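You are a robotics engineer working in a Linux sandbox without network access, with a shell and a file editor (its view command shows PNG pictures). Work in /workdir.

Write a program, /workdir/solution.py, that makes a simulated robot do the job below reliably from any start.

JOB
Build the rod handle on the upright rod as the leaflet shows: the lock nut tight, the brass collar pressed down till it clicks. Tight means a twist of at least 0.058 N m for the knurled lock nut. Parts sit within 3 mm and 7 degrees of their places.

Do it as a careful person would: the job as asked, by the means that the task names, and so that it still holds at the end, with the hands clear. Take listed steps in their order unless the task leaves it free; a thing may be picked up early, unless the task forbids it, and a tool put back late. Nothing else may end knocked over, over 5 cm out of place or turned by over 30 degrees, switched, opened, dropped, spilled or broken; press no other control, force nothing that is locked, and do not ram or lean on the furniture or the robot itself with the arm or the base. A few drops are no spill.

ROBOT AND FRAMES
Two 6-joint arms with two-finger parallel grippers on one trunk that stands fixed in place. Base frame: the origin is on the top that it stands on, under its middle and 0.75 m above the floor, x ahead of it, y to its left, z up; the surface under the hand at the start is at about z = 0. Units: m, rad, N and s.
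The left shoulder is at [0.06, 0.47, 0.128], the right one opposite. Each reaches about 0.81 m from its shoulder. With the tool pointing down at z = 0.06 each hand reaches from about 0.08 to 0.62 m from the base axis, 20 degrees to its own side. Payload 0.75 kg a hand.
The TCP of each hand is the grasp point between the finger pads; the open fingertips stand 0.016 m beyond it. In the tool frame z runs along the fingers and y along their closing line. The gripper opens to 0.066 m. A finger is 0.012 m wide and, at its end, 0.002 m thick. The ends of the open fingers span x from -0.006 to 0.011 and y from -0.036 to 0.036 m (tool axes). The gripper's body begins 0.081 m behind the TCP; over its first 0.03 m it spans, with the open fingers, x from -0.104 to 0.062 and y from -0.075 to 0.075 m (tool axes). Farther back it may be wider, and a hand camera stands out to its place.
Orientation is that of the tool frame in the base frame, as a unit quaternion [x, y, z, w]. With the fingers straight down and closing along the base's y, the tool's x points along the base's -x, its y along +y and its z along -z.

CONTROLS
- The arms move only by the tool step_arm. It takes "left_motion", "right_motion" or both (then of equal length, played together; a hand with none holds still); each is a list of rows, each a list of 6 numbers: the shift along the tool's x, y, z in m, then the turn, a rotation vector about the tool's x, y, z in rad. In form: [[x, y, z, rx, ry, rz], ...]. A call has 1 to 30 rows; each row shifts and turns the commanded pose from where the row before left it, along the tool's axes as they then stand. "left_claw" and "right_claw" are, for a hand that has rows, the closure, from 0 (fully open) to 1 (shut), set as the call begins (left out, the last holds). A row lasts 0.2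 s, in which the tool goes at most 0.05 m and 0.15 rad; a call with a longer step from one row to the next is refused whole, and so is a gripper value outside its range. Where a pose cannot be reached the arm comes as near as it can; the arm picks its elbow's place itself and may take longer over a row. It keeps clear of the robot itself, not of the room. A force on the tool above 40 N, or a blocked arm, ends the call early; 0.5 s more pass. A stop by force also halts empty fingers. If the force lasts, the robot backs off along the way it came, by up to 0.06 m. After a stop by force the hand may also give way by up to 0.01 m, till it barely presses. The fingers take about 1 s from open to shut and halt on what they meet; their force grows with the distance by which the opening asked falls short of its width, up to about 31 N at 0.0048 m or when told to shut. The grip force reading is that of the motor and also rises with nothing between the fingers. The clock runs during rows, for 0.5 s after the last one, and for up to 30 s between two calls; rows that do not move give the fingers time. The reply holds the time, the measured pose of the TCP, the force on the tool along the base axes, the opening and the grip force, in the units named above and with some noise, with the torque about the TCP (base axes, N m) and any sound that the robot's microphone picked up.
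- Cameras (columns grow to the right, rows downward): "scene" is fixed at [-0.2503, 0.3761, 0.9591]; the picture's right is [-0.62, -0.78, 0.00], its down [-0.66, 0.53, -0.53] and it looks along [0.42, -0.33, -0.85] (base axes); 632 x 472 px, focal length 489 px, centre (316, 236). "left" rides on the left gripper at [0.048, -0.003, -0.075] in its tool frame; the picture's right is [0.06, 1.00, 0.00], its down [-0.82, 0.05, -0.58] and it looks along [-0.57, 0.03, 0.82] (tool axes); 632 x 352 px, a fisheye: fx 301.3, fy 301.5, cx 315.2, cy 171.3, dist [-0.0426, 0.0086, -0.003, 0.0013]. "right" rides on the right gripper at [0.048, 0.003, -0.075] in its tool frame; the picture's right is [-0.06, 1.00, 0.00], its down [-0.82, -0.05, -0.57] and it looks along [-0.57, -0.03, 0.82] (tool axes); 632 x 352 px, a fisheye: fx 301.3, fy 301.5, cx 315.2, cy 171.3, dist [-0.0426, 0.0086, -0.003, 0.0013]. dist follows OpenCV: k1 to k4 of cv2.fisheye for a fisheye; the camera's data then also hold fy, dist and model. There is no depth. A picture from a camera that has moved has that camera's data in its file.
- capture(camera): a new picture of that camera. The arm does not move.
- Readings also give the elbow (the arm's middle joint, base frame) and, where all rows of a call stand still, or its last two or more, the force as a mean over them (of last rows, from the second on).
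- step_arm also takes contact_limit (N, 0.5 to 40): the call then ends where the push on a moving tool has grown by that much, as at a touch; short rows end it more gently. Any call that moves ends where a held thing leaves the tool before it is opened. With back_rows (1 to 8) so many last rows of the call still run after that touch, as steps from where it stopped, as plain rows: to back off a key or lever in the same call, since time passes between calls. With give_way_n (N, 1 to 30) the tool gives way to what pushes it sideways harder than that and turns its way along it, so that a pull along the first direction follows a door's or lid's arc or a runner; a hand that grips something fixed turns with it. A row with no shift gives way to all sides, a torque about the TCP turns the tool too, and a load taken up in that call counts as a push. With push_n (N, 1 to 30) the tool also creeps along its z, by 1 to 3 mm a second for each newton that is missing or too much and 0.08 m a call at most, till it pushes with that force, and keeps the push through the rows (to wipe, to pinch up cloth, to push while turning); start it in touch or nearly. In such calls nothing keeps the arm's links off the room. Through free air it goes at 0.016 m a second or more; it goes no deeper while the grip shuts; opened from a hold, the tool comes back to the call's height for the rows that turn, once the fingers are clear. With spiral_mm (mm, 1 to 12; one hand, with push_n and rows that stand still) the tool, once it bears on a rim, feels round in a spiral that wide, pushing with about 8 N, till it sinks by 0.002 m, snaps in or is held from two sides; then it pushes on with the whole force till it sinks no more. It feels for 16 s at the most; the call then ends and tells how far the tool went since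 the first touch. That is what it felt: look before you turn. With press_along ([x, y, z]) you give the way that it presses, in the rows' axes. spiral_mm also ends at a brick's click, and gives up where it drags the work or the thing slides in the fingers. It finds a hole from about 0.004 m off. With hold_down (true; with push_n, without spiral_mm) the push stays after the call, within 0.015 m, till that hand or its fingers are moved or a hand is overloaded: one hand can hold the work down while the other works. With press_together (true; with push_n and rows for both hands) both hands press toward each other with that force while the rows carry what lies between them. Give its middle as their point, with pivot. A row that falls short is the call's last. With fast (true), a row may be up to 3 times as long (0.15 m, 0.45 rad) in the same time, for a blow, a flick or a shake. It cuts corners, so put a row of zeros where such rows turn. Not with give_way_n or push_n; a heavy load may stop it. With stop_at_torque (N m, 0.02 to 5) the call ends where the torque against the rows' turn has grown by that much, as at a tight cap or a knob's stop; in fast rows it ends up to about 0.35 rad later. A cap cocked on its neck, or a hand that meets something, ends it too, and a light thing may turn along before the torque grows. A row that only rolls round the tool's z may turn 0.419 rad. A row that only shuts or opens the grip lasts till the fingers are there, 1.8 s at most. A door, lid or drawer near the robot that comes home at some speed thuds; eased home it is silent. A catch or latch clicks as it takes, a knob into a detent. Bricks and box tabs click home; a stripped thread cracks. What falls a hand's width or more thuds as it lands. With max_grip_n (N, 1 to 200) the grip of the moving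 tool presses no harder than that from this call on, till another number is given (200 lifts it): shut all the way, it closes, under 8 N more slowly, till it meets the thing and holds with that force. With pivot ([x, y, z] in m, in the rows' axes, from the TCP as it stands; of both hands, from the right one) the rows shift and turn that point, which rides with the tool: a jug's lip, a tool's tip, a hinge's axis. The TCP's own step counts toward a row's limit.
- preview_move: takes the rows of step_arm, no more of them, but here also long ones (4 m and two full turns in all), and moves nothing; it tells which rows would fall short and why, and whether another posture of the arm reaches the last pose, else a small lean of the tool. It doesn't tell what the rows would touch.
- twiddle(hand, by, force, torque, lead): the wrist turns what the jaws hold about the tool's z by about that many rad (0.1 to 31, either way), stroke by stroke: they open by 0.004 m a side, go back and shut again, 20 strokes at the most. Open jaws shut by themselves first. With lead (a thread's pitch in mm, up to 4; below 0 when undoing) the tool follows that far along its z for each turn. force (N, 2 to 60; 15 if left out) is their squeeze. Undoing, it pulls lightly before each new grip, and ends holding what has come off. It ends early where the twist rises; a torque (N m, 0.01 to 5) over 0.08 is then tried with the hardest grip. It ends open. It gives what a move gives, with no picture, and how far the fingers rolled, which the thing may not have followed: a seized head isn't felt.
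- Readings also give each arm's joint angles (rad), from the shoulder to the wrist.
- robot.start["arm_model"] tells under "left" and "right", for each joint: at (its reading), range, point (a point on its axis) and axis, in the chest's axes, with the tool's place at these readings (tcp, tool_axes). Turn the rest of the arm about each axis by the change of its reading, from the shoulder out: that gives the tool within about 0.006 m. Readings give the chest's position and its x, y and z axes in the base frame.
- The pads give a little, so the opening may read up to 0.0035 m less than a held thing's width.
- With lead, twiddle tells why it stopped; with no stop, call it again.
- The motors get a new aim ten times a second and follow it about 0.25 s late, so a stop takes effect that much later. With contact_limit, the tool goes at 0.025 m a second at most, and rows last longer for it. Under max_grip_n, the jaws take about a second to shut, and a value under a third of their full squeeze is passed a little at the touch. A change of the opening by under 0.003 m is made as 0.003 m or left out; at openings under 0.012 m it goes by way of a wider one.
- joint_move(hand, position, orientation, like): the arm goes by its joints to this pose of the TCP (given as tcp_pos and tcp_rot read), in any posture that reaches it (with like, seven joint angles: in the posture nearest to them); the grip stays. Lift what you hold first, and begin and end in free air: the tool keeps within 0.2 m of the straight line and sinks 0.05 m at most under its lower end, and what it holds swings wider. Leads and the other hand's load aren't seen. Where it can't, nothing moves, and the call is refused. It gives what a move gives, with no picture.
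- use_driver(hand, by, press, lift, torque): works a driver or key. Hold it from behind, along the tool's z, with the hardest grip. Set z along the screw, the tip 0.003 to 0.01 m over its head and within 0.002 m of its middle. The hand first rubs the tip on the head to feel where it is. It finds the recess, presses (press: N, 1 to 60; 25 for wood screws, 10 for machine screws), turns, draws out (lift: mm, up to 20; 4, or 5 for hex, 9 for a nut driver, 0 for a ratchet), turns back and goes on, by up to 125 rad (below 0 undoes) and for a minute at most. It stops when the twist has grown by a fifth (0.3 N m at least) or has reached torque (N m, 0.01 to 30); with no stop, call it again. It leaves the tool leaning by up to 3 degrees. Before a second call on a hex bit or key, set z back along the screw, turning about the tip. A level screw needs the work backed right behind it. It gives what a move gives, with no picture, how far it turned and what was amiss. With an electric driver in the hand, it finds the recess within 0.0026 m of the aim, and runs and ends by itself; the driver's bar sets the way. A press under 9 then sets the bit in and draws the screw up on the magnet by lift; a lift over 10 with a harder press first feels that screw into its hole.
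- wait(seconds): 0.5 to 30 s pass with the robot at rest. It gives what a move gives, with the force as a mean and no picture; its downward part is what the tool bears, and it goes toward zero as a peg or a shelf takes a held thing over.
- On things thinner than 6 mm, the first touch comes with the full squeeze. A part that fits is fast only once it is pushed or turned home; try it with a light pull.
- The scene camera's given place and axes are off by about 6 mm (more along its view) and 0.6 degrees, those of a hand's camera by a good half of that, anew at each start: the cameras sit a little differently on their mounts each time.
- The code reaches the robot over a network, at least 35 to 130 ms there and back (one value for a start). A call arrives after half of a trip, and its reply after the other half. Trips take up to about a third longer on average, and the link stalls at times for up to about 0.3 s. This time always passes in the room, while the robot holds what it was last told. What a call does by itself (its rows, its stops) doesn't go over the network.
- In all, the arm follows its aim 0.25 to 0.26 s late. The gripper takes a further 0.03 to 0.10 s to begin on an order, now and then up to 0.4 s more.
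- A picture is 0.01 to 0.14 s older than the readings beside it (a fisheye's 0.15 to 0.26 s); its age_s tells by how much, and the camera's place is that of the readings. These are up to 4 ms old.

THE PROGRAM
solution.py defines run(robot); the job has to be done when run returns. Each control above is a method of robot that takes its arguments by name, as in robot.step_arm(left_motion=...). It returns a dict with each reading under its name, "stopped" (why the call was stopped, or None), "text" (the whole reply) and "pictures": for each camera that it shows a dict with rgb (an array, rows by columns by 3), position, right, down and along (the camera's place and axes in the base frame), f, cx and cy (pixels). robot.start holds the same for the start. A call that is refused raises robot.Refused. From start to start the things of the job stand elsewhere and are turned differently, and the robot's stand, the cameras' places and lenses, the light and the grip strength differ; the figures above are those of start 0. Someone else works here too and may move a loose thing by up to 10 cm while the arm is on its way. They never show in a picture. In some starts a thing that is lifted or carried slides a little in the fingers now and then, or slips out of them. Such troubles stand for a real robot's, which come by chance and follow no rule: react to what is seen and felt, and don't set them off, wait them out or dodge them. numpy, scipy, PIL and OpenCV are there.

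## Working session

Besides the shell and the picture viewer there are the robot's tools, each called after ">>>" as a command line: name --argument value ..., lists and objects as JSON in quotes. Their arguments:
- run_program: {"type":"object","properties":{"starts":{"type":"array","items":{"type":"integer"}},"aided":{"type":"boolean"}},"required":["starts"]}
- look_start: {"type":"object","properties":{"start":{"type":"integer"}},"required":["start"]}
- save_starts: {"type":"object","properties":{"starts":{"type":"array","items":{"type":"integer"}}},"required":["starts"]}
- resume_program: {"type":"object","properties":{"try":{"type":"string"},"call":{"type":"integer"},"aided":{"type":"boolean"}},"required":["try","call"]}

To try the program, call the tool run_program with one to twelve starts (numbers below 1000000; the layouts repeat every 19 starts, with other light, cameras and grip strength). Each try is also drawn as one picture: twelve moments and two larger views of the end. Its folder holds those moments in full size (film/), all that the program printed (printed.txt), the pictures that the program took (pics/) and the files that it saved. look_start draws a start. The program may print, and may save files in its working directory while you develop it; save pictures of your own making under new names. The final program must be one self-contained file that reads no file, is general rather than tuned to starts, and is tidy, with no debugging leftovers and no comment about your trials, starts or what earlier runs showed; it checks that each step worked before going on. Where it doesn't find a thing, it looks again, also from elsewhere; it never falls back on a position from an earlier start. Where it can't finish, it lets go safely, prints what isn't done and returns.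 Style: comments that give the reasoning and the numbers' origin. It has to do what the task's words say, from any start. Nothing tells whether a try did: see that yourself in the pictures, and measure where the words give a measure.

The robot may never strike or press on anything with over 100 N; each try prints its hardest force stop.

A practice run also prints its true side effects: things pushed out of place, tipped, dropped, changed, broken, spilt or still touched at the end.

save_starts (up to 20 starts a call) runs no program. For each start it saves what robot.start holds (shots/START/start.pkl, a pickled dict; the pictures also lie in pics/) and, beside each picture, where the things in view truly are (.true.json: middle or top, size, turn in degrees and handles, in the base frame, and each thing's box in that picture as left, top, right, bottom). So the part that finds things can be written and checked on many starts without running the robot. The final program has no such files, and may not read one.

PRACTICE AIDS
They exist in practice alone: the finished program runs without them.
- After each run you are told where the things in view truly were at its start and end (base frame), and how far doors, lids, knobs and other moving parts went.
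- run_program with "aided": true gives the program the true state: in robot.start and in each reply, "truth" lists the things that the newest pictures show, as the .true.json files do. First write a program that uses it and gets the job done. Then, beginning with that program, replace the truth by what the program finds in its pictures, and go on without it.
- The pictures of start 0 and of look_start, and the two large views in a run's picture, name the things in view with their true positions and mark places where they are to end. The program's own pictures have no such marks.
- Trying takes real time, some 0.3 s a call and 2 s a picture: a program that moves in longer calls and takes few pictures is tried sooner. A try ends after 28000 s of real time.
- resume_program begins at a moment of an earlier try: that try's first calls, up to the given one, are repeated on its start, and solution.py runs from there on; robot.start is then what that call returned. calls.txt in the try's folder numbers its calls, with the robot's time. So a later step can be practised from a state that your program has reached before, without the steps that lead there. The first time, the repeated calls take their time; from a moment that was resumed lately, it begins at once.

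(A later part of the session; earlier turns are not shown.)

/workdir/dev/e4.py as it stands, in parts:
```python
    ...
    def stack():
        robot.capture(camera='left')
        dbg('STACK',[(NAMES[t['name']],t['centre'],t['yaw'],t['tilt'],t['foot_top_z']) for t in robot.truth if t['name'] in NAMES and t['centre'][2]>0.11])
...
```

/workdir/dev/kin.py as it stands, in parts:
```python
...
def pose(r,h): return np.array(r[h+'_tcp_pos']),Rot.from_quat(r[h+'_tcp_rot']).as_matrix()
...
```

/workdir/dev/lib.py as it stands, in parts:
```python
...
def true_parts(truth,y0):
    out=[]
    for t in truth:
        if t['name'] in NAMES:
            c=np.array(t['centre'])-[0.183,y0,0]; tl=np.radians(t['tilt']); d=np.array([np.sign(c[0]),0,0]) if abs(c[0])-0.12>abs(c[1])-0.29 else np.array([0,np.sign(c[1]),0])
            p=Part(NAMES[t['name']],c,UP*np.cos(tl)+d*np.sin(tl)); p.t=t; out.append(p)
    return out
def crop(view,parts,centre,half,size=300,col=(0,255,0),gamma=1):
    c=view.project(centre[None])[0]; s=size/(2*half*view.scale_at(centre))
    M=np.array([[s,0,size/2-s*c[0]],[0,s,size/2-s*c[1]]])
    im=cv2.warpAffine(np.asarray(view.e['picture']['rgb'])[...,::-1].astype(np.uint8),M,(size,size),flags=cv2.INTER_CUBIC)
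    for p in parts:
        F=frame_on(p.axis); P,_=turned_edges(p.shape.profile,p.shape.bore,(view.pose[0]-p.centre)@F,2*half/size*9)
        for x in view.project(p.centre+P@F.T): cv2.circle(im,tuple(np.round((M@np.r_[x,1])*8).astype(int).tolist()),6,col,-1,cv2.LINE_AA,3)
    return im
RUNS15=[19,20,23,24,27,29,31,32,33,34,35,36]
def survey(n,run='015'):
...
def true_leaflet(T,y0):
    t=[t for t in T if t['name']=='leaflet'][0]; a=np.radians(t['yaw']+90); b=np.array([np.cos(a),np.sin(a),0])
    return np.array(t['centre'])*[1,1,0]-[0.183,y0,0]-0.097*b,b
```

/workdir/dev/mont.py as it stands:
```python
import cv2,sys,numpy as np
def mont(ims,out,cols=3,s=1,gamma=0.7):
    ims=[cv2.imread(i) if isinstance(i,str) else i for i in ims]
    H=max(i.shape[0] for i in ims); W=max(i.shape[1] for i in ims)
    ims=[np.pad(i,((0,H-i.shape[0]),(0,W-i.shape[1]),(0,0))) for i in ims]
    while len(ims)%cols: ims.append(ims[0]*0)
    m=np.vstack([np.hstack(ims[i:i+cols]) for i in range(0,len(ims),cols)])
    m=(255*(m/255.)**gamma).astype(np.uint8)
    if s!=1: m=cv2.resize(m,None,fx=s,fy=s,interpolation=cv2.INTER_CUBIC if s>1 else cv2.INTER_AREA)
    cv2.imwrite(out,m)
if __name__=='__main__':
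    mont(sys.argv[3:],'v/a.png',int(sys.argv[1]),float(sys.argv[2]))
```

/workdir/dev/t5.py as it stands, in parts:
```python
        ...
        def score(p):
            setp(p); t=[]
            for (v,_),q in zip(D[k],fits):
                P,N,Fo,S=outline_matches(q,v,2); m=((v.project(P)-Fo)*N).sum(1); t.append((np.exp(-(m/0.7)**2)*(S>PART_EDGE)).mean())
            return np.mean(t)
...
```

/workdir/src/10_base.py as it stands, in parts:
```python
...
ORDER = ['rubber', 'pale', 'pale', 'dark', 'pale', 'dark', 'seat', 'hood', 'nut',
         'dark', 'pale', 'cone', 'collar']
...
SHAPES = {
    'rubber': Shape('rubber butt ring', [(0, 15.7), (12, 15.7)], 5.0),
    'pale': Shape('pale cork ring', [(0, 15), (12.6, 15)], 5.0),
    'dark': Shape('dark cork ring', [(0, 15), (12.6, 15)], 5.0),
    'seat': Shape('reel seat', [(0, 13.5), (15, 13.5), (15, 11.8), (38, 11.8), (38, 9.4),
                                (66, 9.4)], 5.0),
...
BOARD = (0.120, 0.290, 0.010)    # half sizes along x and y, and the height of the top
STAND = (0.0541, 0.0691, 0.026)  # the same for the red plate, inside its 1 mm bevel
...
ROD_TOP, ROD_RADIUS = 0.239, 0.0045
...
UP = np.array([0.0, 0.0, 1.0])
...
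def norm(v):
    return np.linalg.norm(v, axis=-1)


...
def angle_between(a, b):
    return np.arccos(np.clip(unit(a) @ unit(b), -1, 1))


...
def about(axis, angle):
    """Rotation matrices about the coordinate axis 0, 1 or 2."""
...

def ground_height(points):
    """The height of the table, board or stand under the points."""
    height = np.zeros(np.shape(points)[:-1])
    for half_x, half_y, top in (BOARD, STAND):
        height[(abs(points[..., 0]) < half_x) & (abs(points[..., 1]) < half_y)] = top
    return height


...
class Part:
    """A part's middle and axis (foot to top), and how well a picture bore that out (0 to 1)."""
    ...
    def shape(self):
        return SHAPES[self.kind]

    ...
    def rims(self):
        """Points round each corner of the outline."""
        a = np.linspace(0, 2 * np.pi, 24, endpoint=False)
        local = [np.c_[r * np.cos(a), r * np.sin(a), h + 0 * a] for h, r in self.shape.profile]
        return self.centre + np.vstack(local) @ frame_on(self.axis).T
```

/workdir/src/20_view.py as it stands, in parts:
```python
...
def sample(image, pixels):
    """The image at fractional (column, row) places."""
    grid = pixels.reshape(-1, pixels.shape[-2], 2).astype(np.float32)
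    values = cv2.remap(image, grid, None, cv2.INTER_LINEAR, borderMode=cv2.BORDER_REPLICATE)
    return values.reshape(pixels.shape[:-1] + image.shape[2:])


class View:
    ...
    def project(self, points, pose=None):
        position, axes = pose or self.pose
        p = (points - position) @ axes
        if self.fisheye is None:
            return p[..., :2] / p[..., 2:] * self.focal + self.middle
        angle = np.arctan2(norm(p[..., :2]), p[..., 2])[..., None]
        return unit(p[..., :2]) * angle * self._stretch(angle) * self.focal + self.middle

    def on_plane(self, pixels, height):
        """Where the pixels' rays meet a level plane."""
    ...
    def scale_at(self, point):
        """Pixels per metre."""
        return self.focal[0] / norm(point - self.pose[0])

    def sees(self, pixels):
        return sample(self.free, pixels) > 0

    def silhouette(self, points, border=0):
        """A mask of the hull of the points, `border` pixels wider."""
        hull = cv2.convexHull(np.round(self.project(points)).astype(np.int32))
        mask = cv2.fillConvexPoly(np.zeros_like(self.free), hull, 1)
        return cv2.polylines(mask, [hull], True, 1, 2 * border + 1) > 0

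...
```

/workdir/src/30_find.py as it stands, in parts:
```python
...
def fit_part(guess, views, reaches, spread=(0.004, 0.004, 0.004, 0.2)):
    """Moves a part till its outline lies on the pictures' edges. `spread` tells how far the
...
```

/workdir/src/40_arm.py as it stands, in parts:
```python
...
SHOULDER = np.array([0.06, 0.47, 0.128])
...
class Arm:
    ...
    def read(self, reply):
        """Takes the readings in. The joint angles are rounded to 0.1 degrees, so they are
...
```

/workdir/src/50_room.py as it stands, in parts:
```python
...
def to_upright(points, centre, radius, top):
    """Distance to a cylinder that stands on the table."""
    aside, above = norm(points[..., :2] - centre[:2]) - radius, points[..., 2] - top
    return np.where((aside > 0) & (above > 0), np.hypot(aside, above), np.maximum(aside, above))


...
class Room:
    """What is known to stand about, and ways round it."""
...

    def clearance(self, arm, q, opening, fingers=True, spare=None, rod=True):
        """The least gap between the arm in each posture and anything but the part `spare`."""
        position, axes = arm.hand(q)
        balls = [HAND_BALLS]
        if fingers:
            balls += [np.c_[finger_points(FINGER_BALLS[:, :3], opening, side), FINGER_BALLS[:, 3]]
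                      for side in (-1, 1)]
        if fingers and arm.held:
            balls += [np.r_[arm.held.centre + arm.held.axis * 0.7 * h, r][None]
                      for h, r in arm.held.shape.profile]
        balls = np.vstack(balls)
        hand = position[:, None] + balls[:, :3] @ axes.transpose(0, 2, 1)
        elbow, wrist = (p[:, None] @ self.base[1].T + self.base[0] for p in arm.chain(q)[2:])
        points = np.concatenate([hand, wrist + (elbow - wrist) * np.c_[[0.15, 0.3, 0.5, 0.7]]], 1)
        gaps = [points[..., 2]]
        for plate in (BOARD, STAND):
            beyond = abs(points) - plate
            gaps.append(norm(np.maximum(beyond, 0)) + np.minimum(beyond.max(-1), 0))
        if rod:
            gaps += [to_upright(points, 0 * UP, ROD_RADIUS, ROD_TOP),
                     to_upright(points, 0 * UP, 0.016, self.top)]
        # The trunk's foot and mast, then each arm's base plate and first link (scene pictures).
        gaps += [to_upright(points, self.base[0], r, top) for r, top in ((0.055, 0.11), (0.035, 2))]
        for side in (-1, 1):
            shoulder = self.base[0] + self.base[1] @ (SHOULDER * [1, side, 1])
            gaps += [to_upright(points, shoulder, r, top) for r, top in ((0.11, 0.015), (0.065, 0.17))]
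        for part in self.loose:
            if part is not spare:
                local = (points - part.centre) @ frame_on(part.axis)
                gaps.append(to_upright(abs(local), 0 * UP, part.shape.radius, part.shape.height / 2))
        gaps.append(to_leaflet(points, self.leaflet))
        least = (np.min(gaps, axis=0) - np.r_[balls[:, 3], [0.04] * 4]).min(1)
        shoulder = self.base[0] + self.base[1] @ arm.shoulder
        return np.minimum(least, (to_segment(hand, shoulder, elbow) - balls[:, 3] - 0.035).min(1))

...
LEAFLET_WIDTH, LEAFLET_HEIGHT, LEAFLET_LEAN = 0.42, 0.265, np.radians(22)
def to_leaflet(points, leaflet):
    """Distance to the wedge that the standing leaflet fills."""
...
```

```bash
cd /workdir && cat > dev/b3.py <<'E'
exec(open('/workdir/dev/lib.py').read())
import time
def grounds(view,room):
    pixels=np.indices(view.free.shape)[::-1].transpose(1,2,0)
    table,board,stand=(view.on_plane(pixels,z) for z in (0,BOARD[2],STAND[2]))
    on=lambda p,plate,more=0:(abs(p[...,0])<plate[0]+more)&(abs(p[...,1])<plate[1]+more)
    past=~on(stand,STAND,0.001)&~on(board,STAND,0.001)
    rod=view.silhouette(Part('rubber',UP*0.032,UP).rims(),3)|view.silhouette(np.array([[x,y,z] for x in(-.005,.005) for y in (-.005,.005) for z in(0.03,0.1,0.17,0.24)]),3)
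    op=(to_leaflet(table,room.leaflet)>0.002)&(table[...,0]>-0.225)&(norm(table-room.base[0])>0.062)&(table[...,0]<0.4)&(abs(table[...,1])<0.5)
    for s in(-1,1): op&=norm((table-room.base[0]-room.base[1]@(SHOULDER*[1,s,1]))[...,:2])>0.115
    masks=[past&~on(board,BOARD)&~on(table,BOARD)&op, past&on(board,BOARD), on(stand,STAND)]
    return [cv2.erode((m&~rod).astype(np.uint8)&view.free,np.ones((5,5)))>0 for m in masks]
def odd(view,masks):
    res=np.zeros_like(view.log); known=np.any(masks,0); meds=[]
    for m in masks:
        med=np.median(view.log[m],0) if m.sum()>200 else np.nan*np.ones(3); meds.append(med)
        if m.sum()>200: res[m]=view.log[m]-med
    sig=0.012*view.focal[0]/view.pose[0][2]
    r=res
    def size(r):
        l=r.mean(2); return np.sqrt((l/0.3)**2+(norm(r-l[...,None])/0.13)**2)
    for _ in range(3):
        w=(known*np.exp(-size(r)**2)).astype(np.float32)[...,None]
        b=cv2.GaussianBlur(np.dstack([res*w,w]),(0,0),sig)
        r=res-b[...,:3]/(b[...,3:]+1e-4)
    return size(r)*known,known,meds
if __name__=='__main__':
  ims=[]; C={}
  for n in RUNS15:
    V,T,y0=survey(n); room=Room(V[0].e['base']); room.leaflet=true_leaflet(T,y0); P=true_parts(T,y0); offs=[]
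    for i,v in enumerate(V):
        t=time.time(); M=grounds(v,room); o,known,meds=odd(v,M); offs.append(np.r_[meds[0],meds[1]-meds[0],meds[2]-meds[0]])
        if (n,i) in[(19,2),(19,8),(20,9),(23,9),(24,2),(27,12),(29,9),(31,5),(32,9),(33,2),(34,9),(36,13)]:
            g=np.dstack([np.clip(o*128,0,255)]*3).astype(np.uint8); g[~known]=(60,0,0); ims+=[np.asarray(v.e['picture']['rgb'])[...,::-1],g]
        for p in P:
            if norm(p.centre-v.pose[0])>0.4 or not v.sees(v.project(p.rims())).all(): continue
            s=v.silhouette(p.rims())&(o>1)
            if s.sum()>30: C.setdefault(p.kind,[]).append(np.r_[np.median(v.log[s],0)-meds[0],np.median(v.log[s],0)-meds[1]])
    offs=np.array(offs); print(n,'L',np.nanmedian(offs[:7],0).round(2),'R',np.nanmedian(offs[7:],0).round(2),time.time()-t)
  mont(ims,'v/a.png',4,0.75,1)
  for k,c in C.items():
    c=np.array(c)
    for cc in(c[:,:3],c[:,3:]):
        f=np.c_[cc.mean(1),cc[:,0]-cc[:,1],cc[:,1]-cc[:,2]]; print(k,len(c),f.mean(0).round(2),f.std(0).round(2),f.min(0).round(2),f.max(0).round(2))
E
python3 dev/b3.py
```

```text
19 L [ 5.07  5.02  4.98 -0.77 -0.51 -0.22  0.32 -0.38 -0.49] R [ 5.01  4.95  4.91 -0.78 -0.53 -0.25  0.29 -0.39 -0.48] 0.17371606826782227
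20 L [ 5.17  5.1   4.93 -0.8  -0.58 -0.27  0.21 -0.43 -0.5 ] R [ 5.28  5.24  5.12 -0.79 -0.56 -0.25  0.15 -0.5  -0.54] 0.17162299156188965
23 L [ 5.06  4.97  4.86 -0.69 -0.45 -0.18  0.28 -0.42 -0.53] R [ 4.93  4.86  4.74 -0.83 -0.59 -0.3   0.23 -0.39 -0.46] 0.17186951637268066
24 L [ 5.03  4.95  4.83 -0.76 -0.5  -0.2   0.26 -0.41 -0.52] R [ 5.12  5.04  4.93 -0.84 -0.6  -0.3   0.19 -0.46 -0.54] 0.17018723487854004
27 L [ 5.26  5.19  5.12 -0.79 -0.56 -0.25  0.22 -0.46 -0.54] R [ 5.31  5.21  5.09 -0.86 -0.64 -0.34  0.13 -0.55 -0.6 ] 0.16576504707336426
29 L [ 5.04  4.93  4.82 -0.9  -0.64 -0.33  0.06 -0.61 -0.69] R [ 5.15  5.08  5.   -0.89 -0.64 -0.33  0.21 -0.42 -0.49] 0.1672663688659668
31 L [ 4.99  4.98  4.9  -0.75 -0.5  -0.21  0.23 -0.45 -0.54] R [ 4.89  4.82  4.74 -0.79 -0.53 -0.23  0.24 -0.38 -0.47] 0.16199636459350586
32 L [ 4.99  4.93  4.83 -0.79 -0.56 -0.27  0.22 -0.43 -0.51] R [ 4.94  4.9   4.82 -0.82 -0.58 -0.28  0.23 -0.45 -0.54] 0.15051031112670898
33 L [ 5.16  5.09  4.96 -0.8  -0.57 -0.25  0.24 -0.42 -0.51] R [ 5.25  5.2   5.08 -0.82 -0.6  -0.29  0.17 -0.46 -0.49] 0.15421772003173828
34 L [ 5.21  5.14  5.07 -0.84 -0.59 -0.29  0.21 -0.49 -0.58] R [ 5.17  5.07  5.   -0.77 -0.51 -0.23  0.34 -0.32 -0.41] 0.15197157859802246
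35 L [ 5.31  5.2   5.08 -0.81 -0.59 -0.28  0.17 -0.47 -0.51] R [ 5.27  5.17  5.06 -0.84 -0.6  -0.3   0.19 -0.39 -0.43] 0.1523749828338623
36 L [ 5.14  5.07  4.95 -0.84 -0.59 -0.29  0.18 -0.46 -0.53] R [ 5.    4.93  4.81 -0.87 -0.63 -0.32  0.27 -0.38 -0.46] 0.15890288352966309
rubber 50 [-0.87  0.01 -0.06] [0.16 0.02 0.02] [-1.43 -0.03 -0.15] [-0.58  0.04 -0.04]
rubber 50 [-0.37  0.25  0.24] [0.11 0.01 0.01] [-0.85  0.21  0.21] [-0.17  0.27  0.26]
dark 116 [-0.52  0.55  0.21] [0.2  0.05 0.06] [-1.24  0.28 -0.05] [-0.18  0.63  0.28]
dark 116 [-0.01  0.79  0.51] [0.16 0.05 0.06] [-0.62  0.52  0.25] [0.22 0.87 0.58]
pale 176 [0.16 0.08 0.25] [0.27 0.1  0.1 ] [-0.81 -0.14 -0.08] [0.58 0.31 0.37]
pale 176 [0.66 0.32 0.55] [0.24 0.1  0.09] [-0.21  0.12  0.23] [1.04 0.55 0.68]
seat 42 [-1.19  0.17 -0.07] [0.24 0.09 0.07] [-1.65  0.01 -0.16] [-0.45  0.49  0.07]
seat 42 [-0.64  0.4   0.23] [0.25 0.1  0.07] [-1.04  0.26  0.13] [0.11 0.74 0.37]
hood 44 [-0.53 -0.06 -0.13] [0.3  0.05 0.06] [-1.26 -0.16 -0.24] [ 0.06  0.06 -0.  ]
hood 44 [0.04 0.18 0.17] [0.32 0.04 0.06] [-0.58  0.09  0.05] [0.68 0.27 0.29]
cone 47 [-0.06  0.23  0.31] [0.16 0.05 0.02] [-0.42  0.1   0.23] [0.23 0.28 0.34]
cone 47 [0.49 0.47 0.6 ] [0.13 0.05 0.02] [0.08 0.31 0.52] [0.73 0.52 0.65]
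nut 45 [-0.7  -0.54 -0.48] [0.35 0.16 0.16] [-1.41 -0.88 -0.75] [ 0.02 -0.25 -0.15]
nut 45 [-0.15 -0.3  -0.18] [0.39 0.16 0.16] [-0.85 -0.64 -0.46] [ 0.57 -0.04  0.13]
collar 46 [-0.28  0.07  0.29] [0.28 0.11 0.2 ] [-1.14 -0.08 -0.02] [0.19 0.31 0.67]
collar 46 [0.28 0.31 0.58] [0.29 0.11 0.2 ] [-0.53  0.17  0.28] [0.74 0.54 0.95]
```

View /workdir/v/a.png

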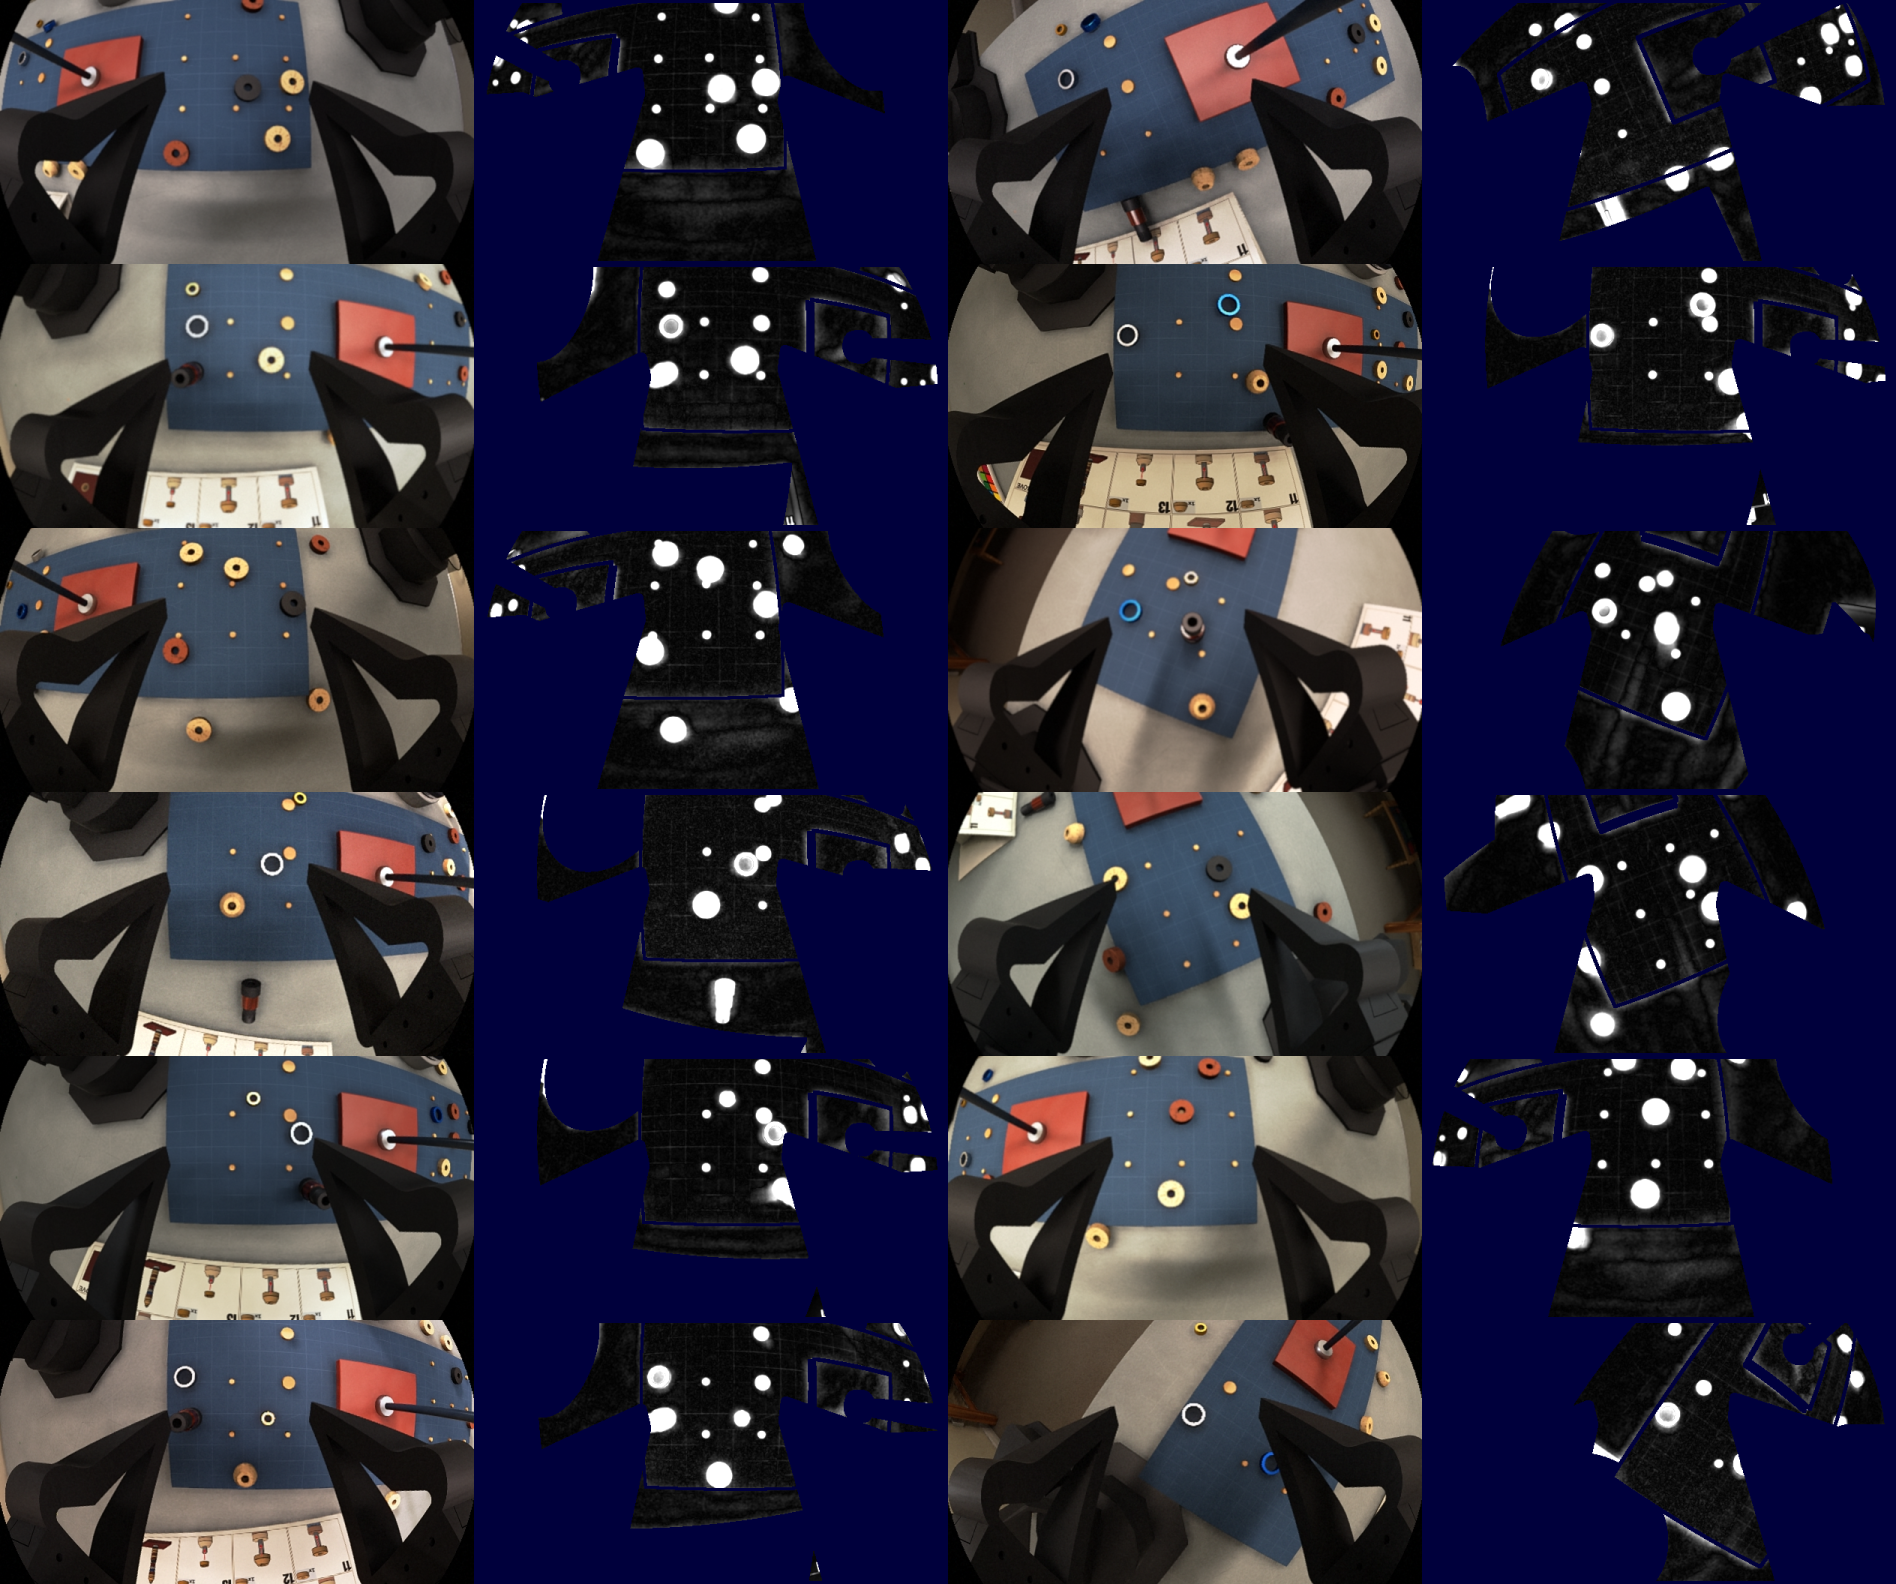

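```bash
cd /workdir && cat > dev/b4.py <<'E'
__name__='x'
exec(open('/workdir/dev/b3.py').read())
allp=[]
for n in RUNS15:
    V,T,y0=survey(n); room=Room(V[0].e['base']); room.leaflet=true_leaflet(T,y0); P=true_parts(T,y0)
    x,y=np.meshgrid(np.arange(-0.12,0.12,0.001),np.arange(-0.29,0.29,0.001),indexing='ij'); G=np.stack([x,y,0*x+0.013],-1)
    a=b=0
    for v in V:
        o,known,_=odd(v,grounds(v,room)); px=v.project(G); w=sample(known.astype(np.float32),px)/norm(G-v.pose[0])**2
        a=a+w*sample((o>2).astype(np.float32),px); b=b+w
    lab,k=ndimage.label(a/(b+1)>0.6)
    for i in range(1,k+1):
        m=lab==i; c=G[m].mean(0); r=np.sqrt(m.sum()/np.pi)
        if r>3 and r<11 and min(norm(p.centre[:2]-c[:2]) for p in P)>0.025:
            kind='peg' if r<7 else 'stud'; c[2]=0.0125
            vs=sorted([v for v in V if v.sees(v.project(Part(kind,c,UP).rims())).all()],key=lambda v:-v.scale_at(c))[:4]
            p=fit_part(Part(kind,c,UP),vs,(3,2),(0.004,0.004,0.0002,0.001)); allp.append((kind,p.centre))
while allp:
    k,c=allp[0]; near=[q for q in allp if norm(q[1]-c)<0.02]; allp=[q for q in allp if norm(q[1]-c)>=0.02]
    C=np.array([q[1] for q in near])*1e3; print(set(q[0] for q in near),len(near),C.mean(0).round(1),C.std(0).round(1))
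E
python3 dev/b4.py
```

```text
{'stud'} 11 [ -85.6 -134.2   12.5] [0.1 0.3 0. ]
{'peg'} 9 [-85.5 129.2  12.5] [0.1 0.1 0. ]
{'peg'} 8 [-85.6 259.8  12.5] [0.1 0.4 0. ]
{'stud'} 8 [ -20.4 -133.9   12.5] [0.2 0.6 0. ]
{'peg'} 10 [ -20.3 -203.9   12.5] [0.3 0.4 0. ]
{'peg'} 10 [-20.5 129.1  12.5] [0.1 0.4 0. ]
{'peg'} 7 [-20.3 194.   12.5] [0.1 0.5 0. ]
{'peg'} 10 [-20.1 259.3  12.5] [0.1 0.3 0. ]
{'peg'} 10 [ 44.7 129.2  12.5] [0.2 0.2 0. ]
{'peg'} 12 [ 44.6 194.4  12.5] [0.3 0.3 0. ]
{'peg'} 10 [ 45.3 259.5  12.5] [0.2 0.4 0. ]
{'peg'} 10 [  45.2 -204.5   12.5] [0.2 0.2 0. ]
{'peg'} 11 [  45.  -134.4   12.5] [0.2 0.3 0. ]
```

```bash
cd /workdir && python3 - <<'E'
s=open('src/10_base.py').read()
s=s.rstrip('\n')+'''


# The wooden pegs that stand on the board in a 65 mm grid.
PEGS = [Part(kind, np.array([x, y, 12.5]) / 1000, UP) for kind, x, row in (
    ('peg', -85.5, (129.2, 259.5)), ('peg', -20.3, (-204.2, 129.2, 194.2, 259.5)),
    ('peg', 45.0, (-204.2, -134.2, 129.2, 194.2, 259.5)),
    ('stud', -85.5, (-134.2,)), ('stud', -20.3, (-134.2,))) for y in row]
'''
s=s.replace('''    height = np.zeros(np.shape(points)[:-1])
    for half_x, half_y, top in (BOARD, STAND):
        height[(abs(points[..., 0]) < half_x) & (abs(points[..., 1]) < half_y)] = top
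    return height
''','''    return np.maximum(over(points, BOARD) * BOARD[2], over(points, STAND) * STAND[2])
''').replace('''def ground_height(points):''','''def over(points, plate, more=0.0):
    return (abs(points[..., 0]) < plate[0] + more) & (abs(points[..., 1]) < plate[1] + more)


def ground_height(points):''')
open('src/10_base.py','w').write(s)

s=open('src/50_room.py').read()
old=s[s.index("        # The trunk's foot and mast"):s.index("        for part in self.loose:")]
s=s.replace(old,'')
s=s.replace("        for part in self.loose:\n","        for part in self.loose + PEGS:\n").replace("        gaps.append(to_leaflet(points, self.leaflet))\n","")
s=s.replace("        gaps = [points[..., 2]]\n","        gaps = [points[..., 2], self.to_furniture(points)]\n")
s=s.replace('''    def clearance(self''','''    def to_furniture(self, points):
        """Distance to the leaflet, the trunk's foot and mast, and each arm's base plate and first
        link (sizes from the scene pictures)."""
        gaps = [to_leaflet(points, self.leaflet)]
        gaps += [to_upright(points, self.base[0], r, top) for r, top in ((0.055, 0.11), (0.035, 2))]
        for side in (-1, 1):
            shoulder = self.base[0] + self.base[1] @ (SHOULDER * [1, side, 1])
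            gaps += [to_upright(points, shoulder, r, top) for r, top in ((0.115, 0.015), (0.065, 0.17))]
        return np.min(gaps, axis=0)

    def clearance(self''')
open('src/50_room.py','w').write(s)
E
cat >> src/30_find.py <<'E'


def find_leaflet(views):
    """The middle of the leaflet's foot and the way that it leans back, or None. Its white sheet
    is found first by its lower edge, then by its side edges."""
    def brighter(inside, outside):
        total = count = 0
        for view in views:
            a, b, grey = view.project(inside), view.project(outside), view.log.mean(2)
            seen = view.sees(a) & view.sees(b)
            total += (np.clip(sample(grey, a) - sample(grey, b), -0.25, 0.25) * seen).sum(1)
            count += seen.sum(1)
        return total / (count + 20)

    turn, x, y = (a.ravel() for a in np.meshgrid(np.radians(np.arange(-24, 24.1, 0.75)),
                                                 np.arange(0.13, 0.36, 0.0015), (-0.22, 0.22)))
    back, along = np.moveaxis(about(2, turn)[:, None, :, :2], -1, 0)
    line = np.c_[x, y, 0 * x][:, None] + along * np.c_[np.linspace(-0.12, 0.12, 17)]
    fit = brighter(line + 0.002 * back, line - 0.002 * back) * ~over(line, BOARD, 0.008).any(1)
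    i = fit.argmax()
    if fit[i] < 0.1:  # the sheet's edge scores about 0.2
        return None
    back, along = back[i, 0], along[i, 0]
    feet = line[i, 8] + along * np.c_[np.arange(-0.2, 0.2, 0.001)]
    rise = (UP + back * np.tan(LEAFLET_LEAN)) * np.c_[np.linspace(0.005, 0.12, 32)]
    outward = along * np.c_[[1, -1] * 16]
    sides = feet[:, None] + rise + outward * LEAFLET_WIDTH / 2
    foot = feet[brighter(sides - 0.003 * outward, sides + 0.003 * outward).argmax()]
    return foot - 0.004 * back, back  # its card stands out that much before the edge seen


# Colours as logarithms against the grey table: brightness, red over green, green over blue.
# Each has its mean and its spread over many lights and angles; the metal ones glint.
COLOURS = {'rubber': ((-0.90, 0.01, -0.06), (0.25, 0.04, 0.04)),
           'pale': ((0.10, 0.15, 0.27), (0.35, 0.12, 0.11)),
           'dark': ((-0.55, 0.55, 0.21), (0.30, 0.09, 0.09)),
           'seat': ((-1.20, 0.17, -0.07), (0.30, 0.13, 0.09)),
           'hood': ((-0.55, -0.06, -0.13), (0.40, 0.07, 0.08)),
           'nut': ((-0.70, -0.54, -0.48), (0.45, 0.17, 0.17)),
           'cone': ((0.00, 0.20, 0.29), (0.35, 0.12, 0.11)),
           'collar': ((-0.30, 0.07, 0.32), (0.40, 0.13, 0.18))}
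BOARD_TO_TABLE = np.array([0.81, 0.57, 0.27])  # the same in red, green and blue


def mark_things(view, room):
    """Gives the view `colour` (as above) and `thing`: 1 where a pixel differs from the bare
    table, board or stand, -1 where it does not, and 0 where that cannot be told."""
    pixels = np.indices(view.free.shape)[::-1].transpose(1, 2, 0)
    table, board, stand = (view.on_plane(pixels, z) for z in (0, BOARD[2], STAND[2]))
    free = view.free.copy()
    for peg in PEGS:
        free[view.silhouette(peg.rims())] = 0
    ring = about(2, np.arange(12) * np.pi / 6)[..., 0]
    for z in np.arange(STAND[2], min(ROD_TOP, view.pose[0][2] - 0.04), 0.02):
        radius = 0.017 if z < room.top else ROD_RADIUS + 0.001
        if (UP * z - view.pose[0]) @ view.pose[1][:, 2] > 0:
            free[view.silhouette(np.r_[ring * radius, ring * radius + UP * 0.02] + UP * z)] = 0
    past_stand = ~over(stand, STAND, 0.002) & ~over(board, STAND, 0.002)
    # The table ends 0.235 m behind the rod.
    on_table = (table[..., 0] > -0.225) & (norm(table) < 0.6) & (room.to_furniture(table) > 0.003)
    grounds = [past_stand & on_table & ~over(board, BOARD) & ~over(table, BOARD, 0.001),
               past_stand & over(board, BOARD), over(stand, STAND)]
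    grounds = [cv2.erode(ground * free, np.ones((5, 5))) > 0 for ground in grounds]
    excess, known = np.zeros_like(view.log), np.zeros_like(free)
    for ground in grounds:
        if ground.sum() > 300:
            excess[ground], known[ground] = view.log[ground] - np.median(view.log[ground], 0), 1

    def size(d):
        """Shadows change the brightness far more than the hue."""
        return np.hypot(d.mean(2) / 0.33, norm(d - d.mean(2, keepdims=True)) / 0.13)

    odd = size(excess)
    for _ in range(3):  # takes soft shadows out: they are smooth over about 12 mm
        weight = (known * np.exp(-odd ** 2))[..., None]
        smooth = cv2.GaussianBlur(np.dstack([excess * weight, weight]), (0, 0),
                                  0.012 * view.focal[0] / view.pose[0][2])
        odd = size(excess - smooth[..., :3] / (smooth[..., 3:] + 1e-4))
    # A blurred edge lies where the difference has about half its size.
    thing = odd > np.maximum(1.2, 0.45 * cv2.dilate(odd, np.ones((5, 5))))
    view.thing = (np.where(thing, 1, -1) * known).astype(np.float32)
    white = np.median(np.r_[view.log[grounds[0]], view.log[grounds[1]] + BOARD_TO_TABLE], 0)
    view.colour = (view.log - white) @ np.array([[1 / 3, 1, 0], [1 / 3, -1, 1], [1 / 3, 0, -1]])


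def resting_axes(kind, place):
    """The ways in which a part may rest there: on an end, leaning on a plate's edge, or lying."""
    axes = [UP]
    for plate in (BOARD, STAND):
        beyond = abs(place[:2]) - plate[:2]
        if abs(beyond.max()) < 0.02:
            outward = np.eye(3)[beyond.argmax()] * np.sign(place)
            axes += [UP * np.cos(tilt) + outward * np.sin(tilt) for tilt in (0.4, 0.65)]
    turns = np.arange(0, np.pi, np.pi / (12 if kind == 'seat' else 6))
    axes += list(about(2, turns)[..., 0])
    return axes if SHAPES[kind].reversible else axes + [-axis for axis in axes]


def best_cover(kind, axis, place, views):
    """Shifts a resting part about the place till it covers the most pixels of things."""
    rims = Part(kind, 0 * UP, axis).rims()
    span = np.linspace(-1, 1, 13) * (0.03 if kind == 'seat' else 0.012)
    centres = place * [1, 1, 0] + np.stack(np.meshgrid(span, span, 0), -1).reshape(-1, 3)
    centres[:, 2] = (ground_height(centres[:, None] + rims) - rims[:, 2]).max(1)
    cover = 0
    for view in views:
        middle = centres[len(centres) // 2]
        inside = np.argwhere(view.silhouette(middle + rims))[:, ::-1] - view.project(middle)
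        if len(inside):
            some = inside[np.linspace(0, len(inside) - 1, 250).astype(int)]
            cover += sample(view.thing, view.project(centres)[:, None] + some).mean(1) * len(inside)
    return Part(kind, centres[np.argmax(cover)], axis, np.max(cover))


def likeness(part, views):
    """How well a fitted part explains the pictures: by its outline on edges, by things inside
    and bare ground round it, and by its colour. A true part gets 0.8 to 1.8."""
    inside, rim, colours = [], [], []
    for view in views:
        mask = view.silhouette(part.rims())
        wider = view.silhouette(part.rims(), int(0.004 * view.scale_at(part.centre)) + 1)
        inside.append(view.thing[mask])
        rim.append(view.thing[wider & ~mask])
        colours.append(view.colour[mask & (view.thing > 0)])
    inside, rim, colours = (np.concatenate(a) for a in (inside, rim, colours))
    if len(colours) < 40:
        return -1.0
    overlap = len(colours) / (np.count_nonzero(inside) + (rim > 0).sum() + 0.2 * (inside == 0).sum())
    mean, spread = COLOURS[part.kind]
    strange = norm((np.median(colours, 0) - mean) / spread)
    return part.score + overlap - 0.15 * max(strange - 1.5, 0)


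def recognise(place, views, kinds):
    """The part that best explains the thing seen at the place, with its likeness as score."""
    ring = place + about(2, np.arange(8) * np.pi / 4)[..., 0] * 0.02
    worth = [view.sees(view.project(ring)).mean() ** 2 * view.scale_at(place) for view in views]
    views = [views[i] for i in np.argsort(worth)[::-1][:4] if worth[i] > 0.4 * max(worth)]
    guesses = []
    for kind in kinds:
        covers = [best_cover(kind, axis, place, views) for axis in resting_axes(kind, place)]
        guesses += covers[:1] + sorted(covers[1:], key=lambda p: -p.score)[:3]
    most = max(guess.score for guess in guesses)
    best = Part(guesses[0].kind, place, UP, -1.0)
    for guess in guesses:
        guess.score, share = 0.0, guess.score / max(most, 1)
        if share > 0.4 and likeness(guess, views) > 0.25:
            part = fit_part(guess, views, (6, 4, 3, 2, 2), (0.004, 0.004, 0.002, 0.2))
            part.score = likeness(part, views)
            best = max(best, part, key=lambda p: p.score)
    return best


def find_parts(views, kinds, middle, half_sizes):
    """The parts within a rectangle, in views whose things are marked."""
    x, y = (middle[i] + np.arange(-half_sizes[i], half_sizes[i], 0.002) for i in (0, 1))
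    places = np.stack(np.meshgrid(x, y, 0.0), -1)[:, :, 0]
    places[..., 2] = ground_height(places) + 0.008
    pixels = [view.project(places) for view in views]
    tried, parts = np.zeros(places.shape[:2], bool), []
    while True:
        votes = np.array([sample(view.thing, p) for view, p in zip(views, pixels)])
        share = (ndimage.gaussian_filter(np.maximum(votes, 0).sum(0), 3)
                 / (ndimage.gaussian_filter(abs(votes).sum(0), 3) + 0.25)) * ~tried
        if share.max() < 0.4:  # the collar, the smallest part, reaches about 0.6
            return parts
        place = places[np.unravel_index(share.argmax(), share.shape)]
        tried |= norm(places - place) < 0.012
        part = recognise(place, views, kinds)
        if part.score > 0.75:
            parts.append(part)
            for view in views:
                view.thing[view.silhouette(part.rims(), 2)] = 0
E
cat > dev/b5.py <<'E'
exec(open('/workdir/dev/lib.py').read())
import time
cv2.setNumThreads(1)
_r=recognise
def recognise(place,views,kinds):
    p=_r(place,views,kinds)
    if p.score<=0.75: print('   rejected',place,p.kind,round(p.score,2))
    return p
for n in [int(a) for a in sys.argv[2:]]:
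    V,T,y0=survey(n,sys.argv[1]); room=Room(V[0].e['base']); t=time.time(); room.leaflet=find_leaflet(V); P=true_parts(T,y0)
    for v in V: mark_things(v,room)
    t1=time.time(); F=find_parts(V,sorted(set(ORDER)),(0.05,0),(0.28,0.46)); print('START',n,len(P),len(F),round(t1-t,1),round(time.time()-t1,1),'minscore',round(min(f.score for f in F),2))
    for p in P:
        f=min(F,key=lambda f:norm(f.centre-p.centre)); e=(f.centre-p.centre)*1e3; tl=np.degrees(angle_between(f.axis,UP))
        if f.kind!=p.kind or norm(e)>1.8 or abs(tl-p.t['tilt'])>4 or f.score<1.1: print('  ',p.kind,p.centre,p.t['tilt'],'->',f.kind,e.round(1),tl.round(),round(f.score,2))
    for f in F:
        if min(norm(f.centre-p.centre) for p in P)>0.01: print('   FALSE',f)
E
export OMP_NUM_THREADS=1 OPENBLAS_NUM_THREADS=1; python3 dev/b5.py 015 19 20 23 > /tmp/o1 & python3 dev/b5.py 015 24 27 29 > /tmp/o2; wait; cat /tmp/o1 /tmp/o2
```

```text
   rejected [-0.206 -0.05   0.008] hood 0.63
   rejected [-0.194 -0.052  0.008] hood 0.63
   rejected [-0.218 -0.052  0.008] hood 0.51
   rejected [ 0.32  -0.048  0.008] pale 0.62
   rejected [-0.204 -0.062  0.008] hood 0.61
   rejected [ 0.308 -0.048  0.008] pale 0.67
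START 19 13 14 4.3 12.3 minscore 0.79
   pale [0.013 0.264 0.016] 0 -> pale [-0.1 -0.2  2.2] 4.0 1.52
   pale [0.082 0.243 0.016] 0 -> cone [ 0.5 -0.2  1.2] 175.0 1.63
   pale [ 0.125 -0.031  0.014] 39 -> pale [-0.2  0.6  2.6] 38.0 1.39
   seat [ 0.151 -0.203  0.021] 74 -> seat [ 2.4  1.6 -3.6] 75.0 1.11
   hood [-0.067 -0.209  0.017] 0 -> hood [-0.1  0.9  1.9] 3.0 1.49
   cone [ 0.128 -0.093  0.016] 34 -> cone [0.3 0.4 3.3] 36.0 1.34
   nut [-0.126 -0.151  0.012] 34 -> nut [-0.1  0.   2.5] 37.0 1.18
   collar [-0.148 -0.202  0.005] 0 -> collar [0.5 1.1 0.7] 7.0 1.39
   FALSE Part(kind='hood', centre=array([-0.1955,  0.0471,  0.0142]), axis=array([-0.0218,  0.9978,  0.0632]), score=np.float64(0.7905289742039519))
   rejected [-0.21   0.012  0.008] seat 0.5
   rejected [-0.172  0.042  0.008] hood 0.61
   rejected [-0.21  -0.054  0.008] collar -1.0
   rejected [-0.21   0.024  0.008] seat 0.55
   rejected [-0.21   0.     0.008] seat 0.54
   rejected [-0.198  0.014  0.008] seat 0.52
   rejected [-0.198 -0.058  0.008] collar -1.0
   rejected [-0.172  0.03   0.008] rubber 0.6
   rejected [-0.16   0.038  0.008] hood 0.64
   rejected [-0.184  0.04   0.008] rubber 0.59
   rejected [-0.086 -0.372  0.008] collar -1.0
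   rejected [-0.212 -0.042  0.008] collar -1.0
START 20 13 15 4.1 15.8 minscore 0.89
   rubber [-0.082  0.233  0.016] 0 -> rubber [ 0.4 -0.9  1.7] 0.0 1.58
   pale [-0.128  0.12   0.013] 30 -> pale [ 0.7 -0.8  1.9] 30.0 1.36
   dark [0.024 0.247 0.016] 0 -> dark [ 0.1 -0.4  2.1] 2.0 1.72
   pale [ 0.026 -0.156  0.016] 0 -> pale [0.  0.9 1.9] 2.0 1.47
   hood [-0.014 -0.244  0.017] 0 -> hood [-1.1 -0.4  1.6] 9.0 1.28
   dark [0.089 0.07  0.016] 0 -> dark [ 0.  -0.2  2.2] 2.0 1.67
   cone [ 0.127 -0.056  0.017] 39 -> cone [0.  0.7 2.6] 41.0 1.11
   nut [-0.118 -0.232  0.016] 0 -> nut [-0.7  0.1  0.6] 4.0 1.39
   FALSE Part(kind='hood', centre=array([-0.1967,  0.037 ,  0.0142]), axis=array([ 0.9938,  0.0904, -0.0644]), score=np.float64(0.8926628538368628))
   FALSE Part(kind='seat', centre=array([-0.1777, -0.3919,  0.0139]), axis=array([-0.765 , -0.6439, -0.0106]), score=np.float64(1.0545458639580465))
   rejected [ 0.278 -0.036  0.008] pale 0.65
   rejected [ 0.29  -0.034  0.008] pale 0.63
   rejected [ 0.266 -0.036  0.008] pale 0.65
   rejected [-0.198  0.152  0.008] collar -1.0
START 23 13 14 4.4 12.9 minscore 0.77
   rubber [-0.085  0.235  0.016] 0 -> rubber [ 0.3 -0.9  1.6] 1.0 1.62
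   pale [-0.107  0.133  0.016] 0 -> pale [ 0.3 -0.8  2.2] 1.0 1.57
   pale [0.04  0.239 0.016] 0 -> pale [-0.3  0.2  1.2] 5.0 1.65
   seat [ 0.106 -0.078  0.043] 0 -> seat [-0.3  0.2  3.1] 0.0 1.48
   hood [-0.004 -0.267  0.017] 0 -> hood [-1.2 -0.5  1.8] 11.0 1.35
   cone [ 0.051 -0.106  0.02 ] 0 -> cone [0.1 0.4 2.6] 2.0 1.59
   nut [-0.043 -0.145  0.016] 0 -> nut [-0.5  1.2  2.8] 10.0 1.29
   FALSE Part(kind='seat', centre=array([-0.1758, -0.4882,  0.0128]), axis=array([-0.8829,  0.4595,  0.0965]), score=np.float64(0.7661214052397256))
   rejected [-0.196  0.104  0.008] hood 0.6
   rejected [-0.208  0.102  0.008] hood 0.57
   rejected [ 0.124 -0.158  0.008] collar -1.0
   rejected [-0.202  0.002  0.008] collar -1.0
   rejected [-0.204  0.114  0.008] hood 0.57
START 24 13 13 4.3 11.1 minscore 1.03
   rubber [0.006 0.27  0.016] 0 -> rubber [ 0.2 -1.1  2.6] 1.0 1.59
   pale [-0.064  0.142  0.016] 0 -> pale [ 0.5 -0.6  2.4] 0.0 1.48
   pale [0.159 0.153 0.006] 0 -> pale [ 1.3 -0.8  0.8] 12.0 1.57
   pale [0.127 0.304 0.006] 0 -> pale [-0.1 -1.2  2.1] 1.0 1.53
   seat [ 0.114 -0.144  0.043] 0 -> seat [-0.2  0.6  2.3] 0.0 1.41
   hood [-0.13  -0.185  0.013] 29 -> hood [0.2 0.9 1.1] 30.0 1.03
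   pale [-0.039  0.2    0.016] 0 -> pale [ 0.3 -1.2  2.3] 4.0 1.51
   cone [ 0.042 -0.101  0.02 ] 0 -> cone [-0.1  0.2  3.3] 1.0 1.67
   nut [-0.015 -0.188  0.016] 0 -> nut [-0.9  0.8  1.2] 6.0 1.39
   collar [-0.083 -0.273  0.015] 0 -> collar [-0.4  1.3  1.1] 13.0 1.33
   rejected [-0.206 -0.06   0.008] collar -1.0
   rejected [-0.17   0.044  0.008] collar -1.0
START 27 13 14 4.0 9.6 minscore 0.84
   rubber [-0.086  0.261  0.016] 0 -> rubber [ 0.8 -1.2  2. ] 1.0 1.53
   pale [0.149 0.137 0.006] 0 -> pale [ 1.  -1.   0.8] 7.0 1.45
   dark [-0.164  0.323  0.006] 0 -> dark [-1.9  0.8  0.1] 1.0 1.69
   hood [-0.151  0.164  0.007] 0 -> collar [-1.6 -2.2  2.7] 76.0 0.86
   dark [0.11  0.065 0.016] 0 -> dark [-0.1 -0.5  1.8] 1.0 1.61
   pale [-0.076  0.173  0.016] 0 -> pale [ 0.2 -0.6  1.8] 1.0 1.52
   cone [ 0.068 -0.263  0.02 ] 0 -> cone [-0.   0.7  3.3] 1.0 1.43
   nut [-0.056 -0.187  0.016] 0 -> nut [-1.5  0.5  0.2] 11.0 1.19
   FALSE Part(kind='hood', centre=array([-0.193 ,  0.0378,  0.0134]), axis=array([0.9895, 0.0744, 0.1236]), score=np.float64(0.841311009432075))
   rejected [-0.206 -0.448  0.008] collar 0.58
   rejected [-0.194  0.154  0.008] rubber 0.59
   rejected [-0.216 -0.46   0.008] collar 0.59
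   rejected [-0.202  0.164  0.008] collar -1.0
   rejected [-0.206  0.152  0.008] rubber 0.56
START 29 13 13 4.2 11.6 minscore 1.03
   rubber [-0.069  0.118  0.016] 0 -> rubber [ 0.5 -0.6  2.1] 1.0 1.66
   pale [-0.038  0.185  0.016] 0 -> pale [-0.4 -0.9  1.3] 4.0 1.55
   pale [0.106 0.319 0.006] 0 -> pale [-0.3 -3.7  3. ] 3.0 1.35
   dark [-0.103  0.21   0.016] 0 -> dark [-0.4 -1.9  1.1] 5.0 1.45
   dark [-0.015  0.237  0.016] 0 -> dark [-0.3 -0.6  1.2] 5.0 1.65
   seat [ 0.183 -0.18   0.012] 94 -> seat [-0.3  0.4  2.7] 93.0 1.43
   hood [-0.005 -0.158  0.017] 0 -> hood [-0.7  1.7  0.9] 9.0 1.45
   pale [-0.162  0.225  0.006] 0 -> dark [ 58.6 -16.9  11.1] 5.0 1.45
   collar [-0.095 -0.12   0.015] 0 -> collar [0.4 0.7 0.8] 6.0 1.41
   FALSE Part(kind='seat', centre=array([-0.172 , -0.486 ,  0.0135]), axis=array([-0.867 ,  0.4965,  0.0419]), score=np.float64(1.0282858355663462))
```

```bash
cd /workdir && python3 - <<'E'
s=open('src/30_find.py').read()
s=s.replace('''    # The table ends 0.235 m behind the rod.
    on_table = (table[..., 0] > -0.225) & (norm(table) < 0.6) & (room.to_furniture(table) > 0.003)
''','''    sight = np.linspace(table[2::4, 2::4], view.pose[0], 14)
    on_table = cv2.resize(room.to_furniture(sight).min(0), free.shape[::-1]) > 0.004
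    on_table &= (table[..., 0] > -0.225) & (norm(table) < 0.6)  # it ends 0.235 m behind the rod
''')
open('src/30_find.py','w').write(s)
E
cat > dev/b6.py <<'E'
exec(open('/workdir/dev/lib.py').read())
ims=[]
for n,c in eval(sys.argv[2]):
    V,T,y0=survey(n,sys.argv[1]); room=Room(V[0].e['base']); room.leaflet=true_leaflet(T,y0); P=true_parts(T,y0); p=min(P,key=lambda p:norm(p.centre[:2]-c))
    vs=sorted([v for v in V if v.sees(v.project(p.rims())).mean()>0.3],key=lambda v:-v.scale_at(p.centre))[:4]; row=[]
    for v in vs:
        mark_things(v,room); row.append(crop(v,[p],p.centre,0.035,200))
        v.e['picture']=dict(rgb=np.dstack([v.thing*127+128]*3)); row.append(crop(v,[p],p.centre,0.035,200))
    ims+=row+[np.zeros((200,200,3),np.uint8)]*(8-len(row))
mont(ims,'v/a.png',8,1,1)
E
python3 dev/b6.py 015 "[(27,(-0.151,0.164)),(29,(-0.162,0.225)),(19,(0.082,0.243)),(24,(0.006,0.27)),(24,(0.042,-0.101)),(23,(-0.043,-0.145))]"
```

```text
(no output)
```

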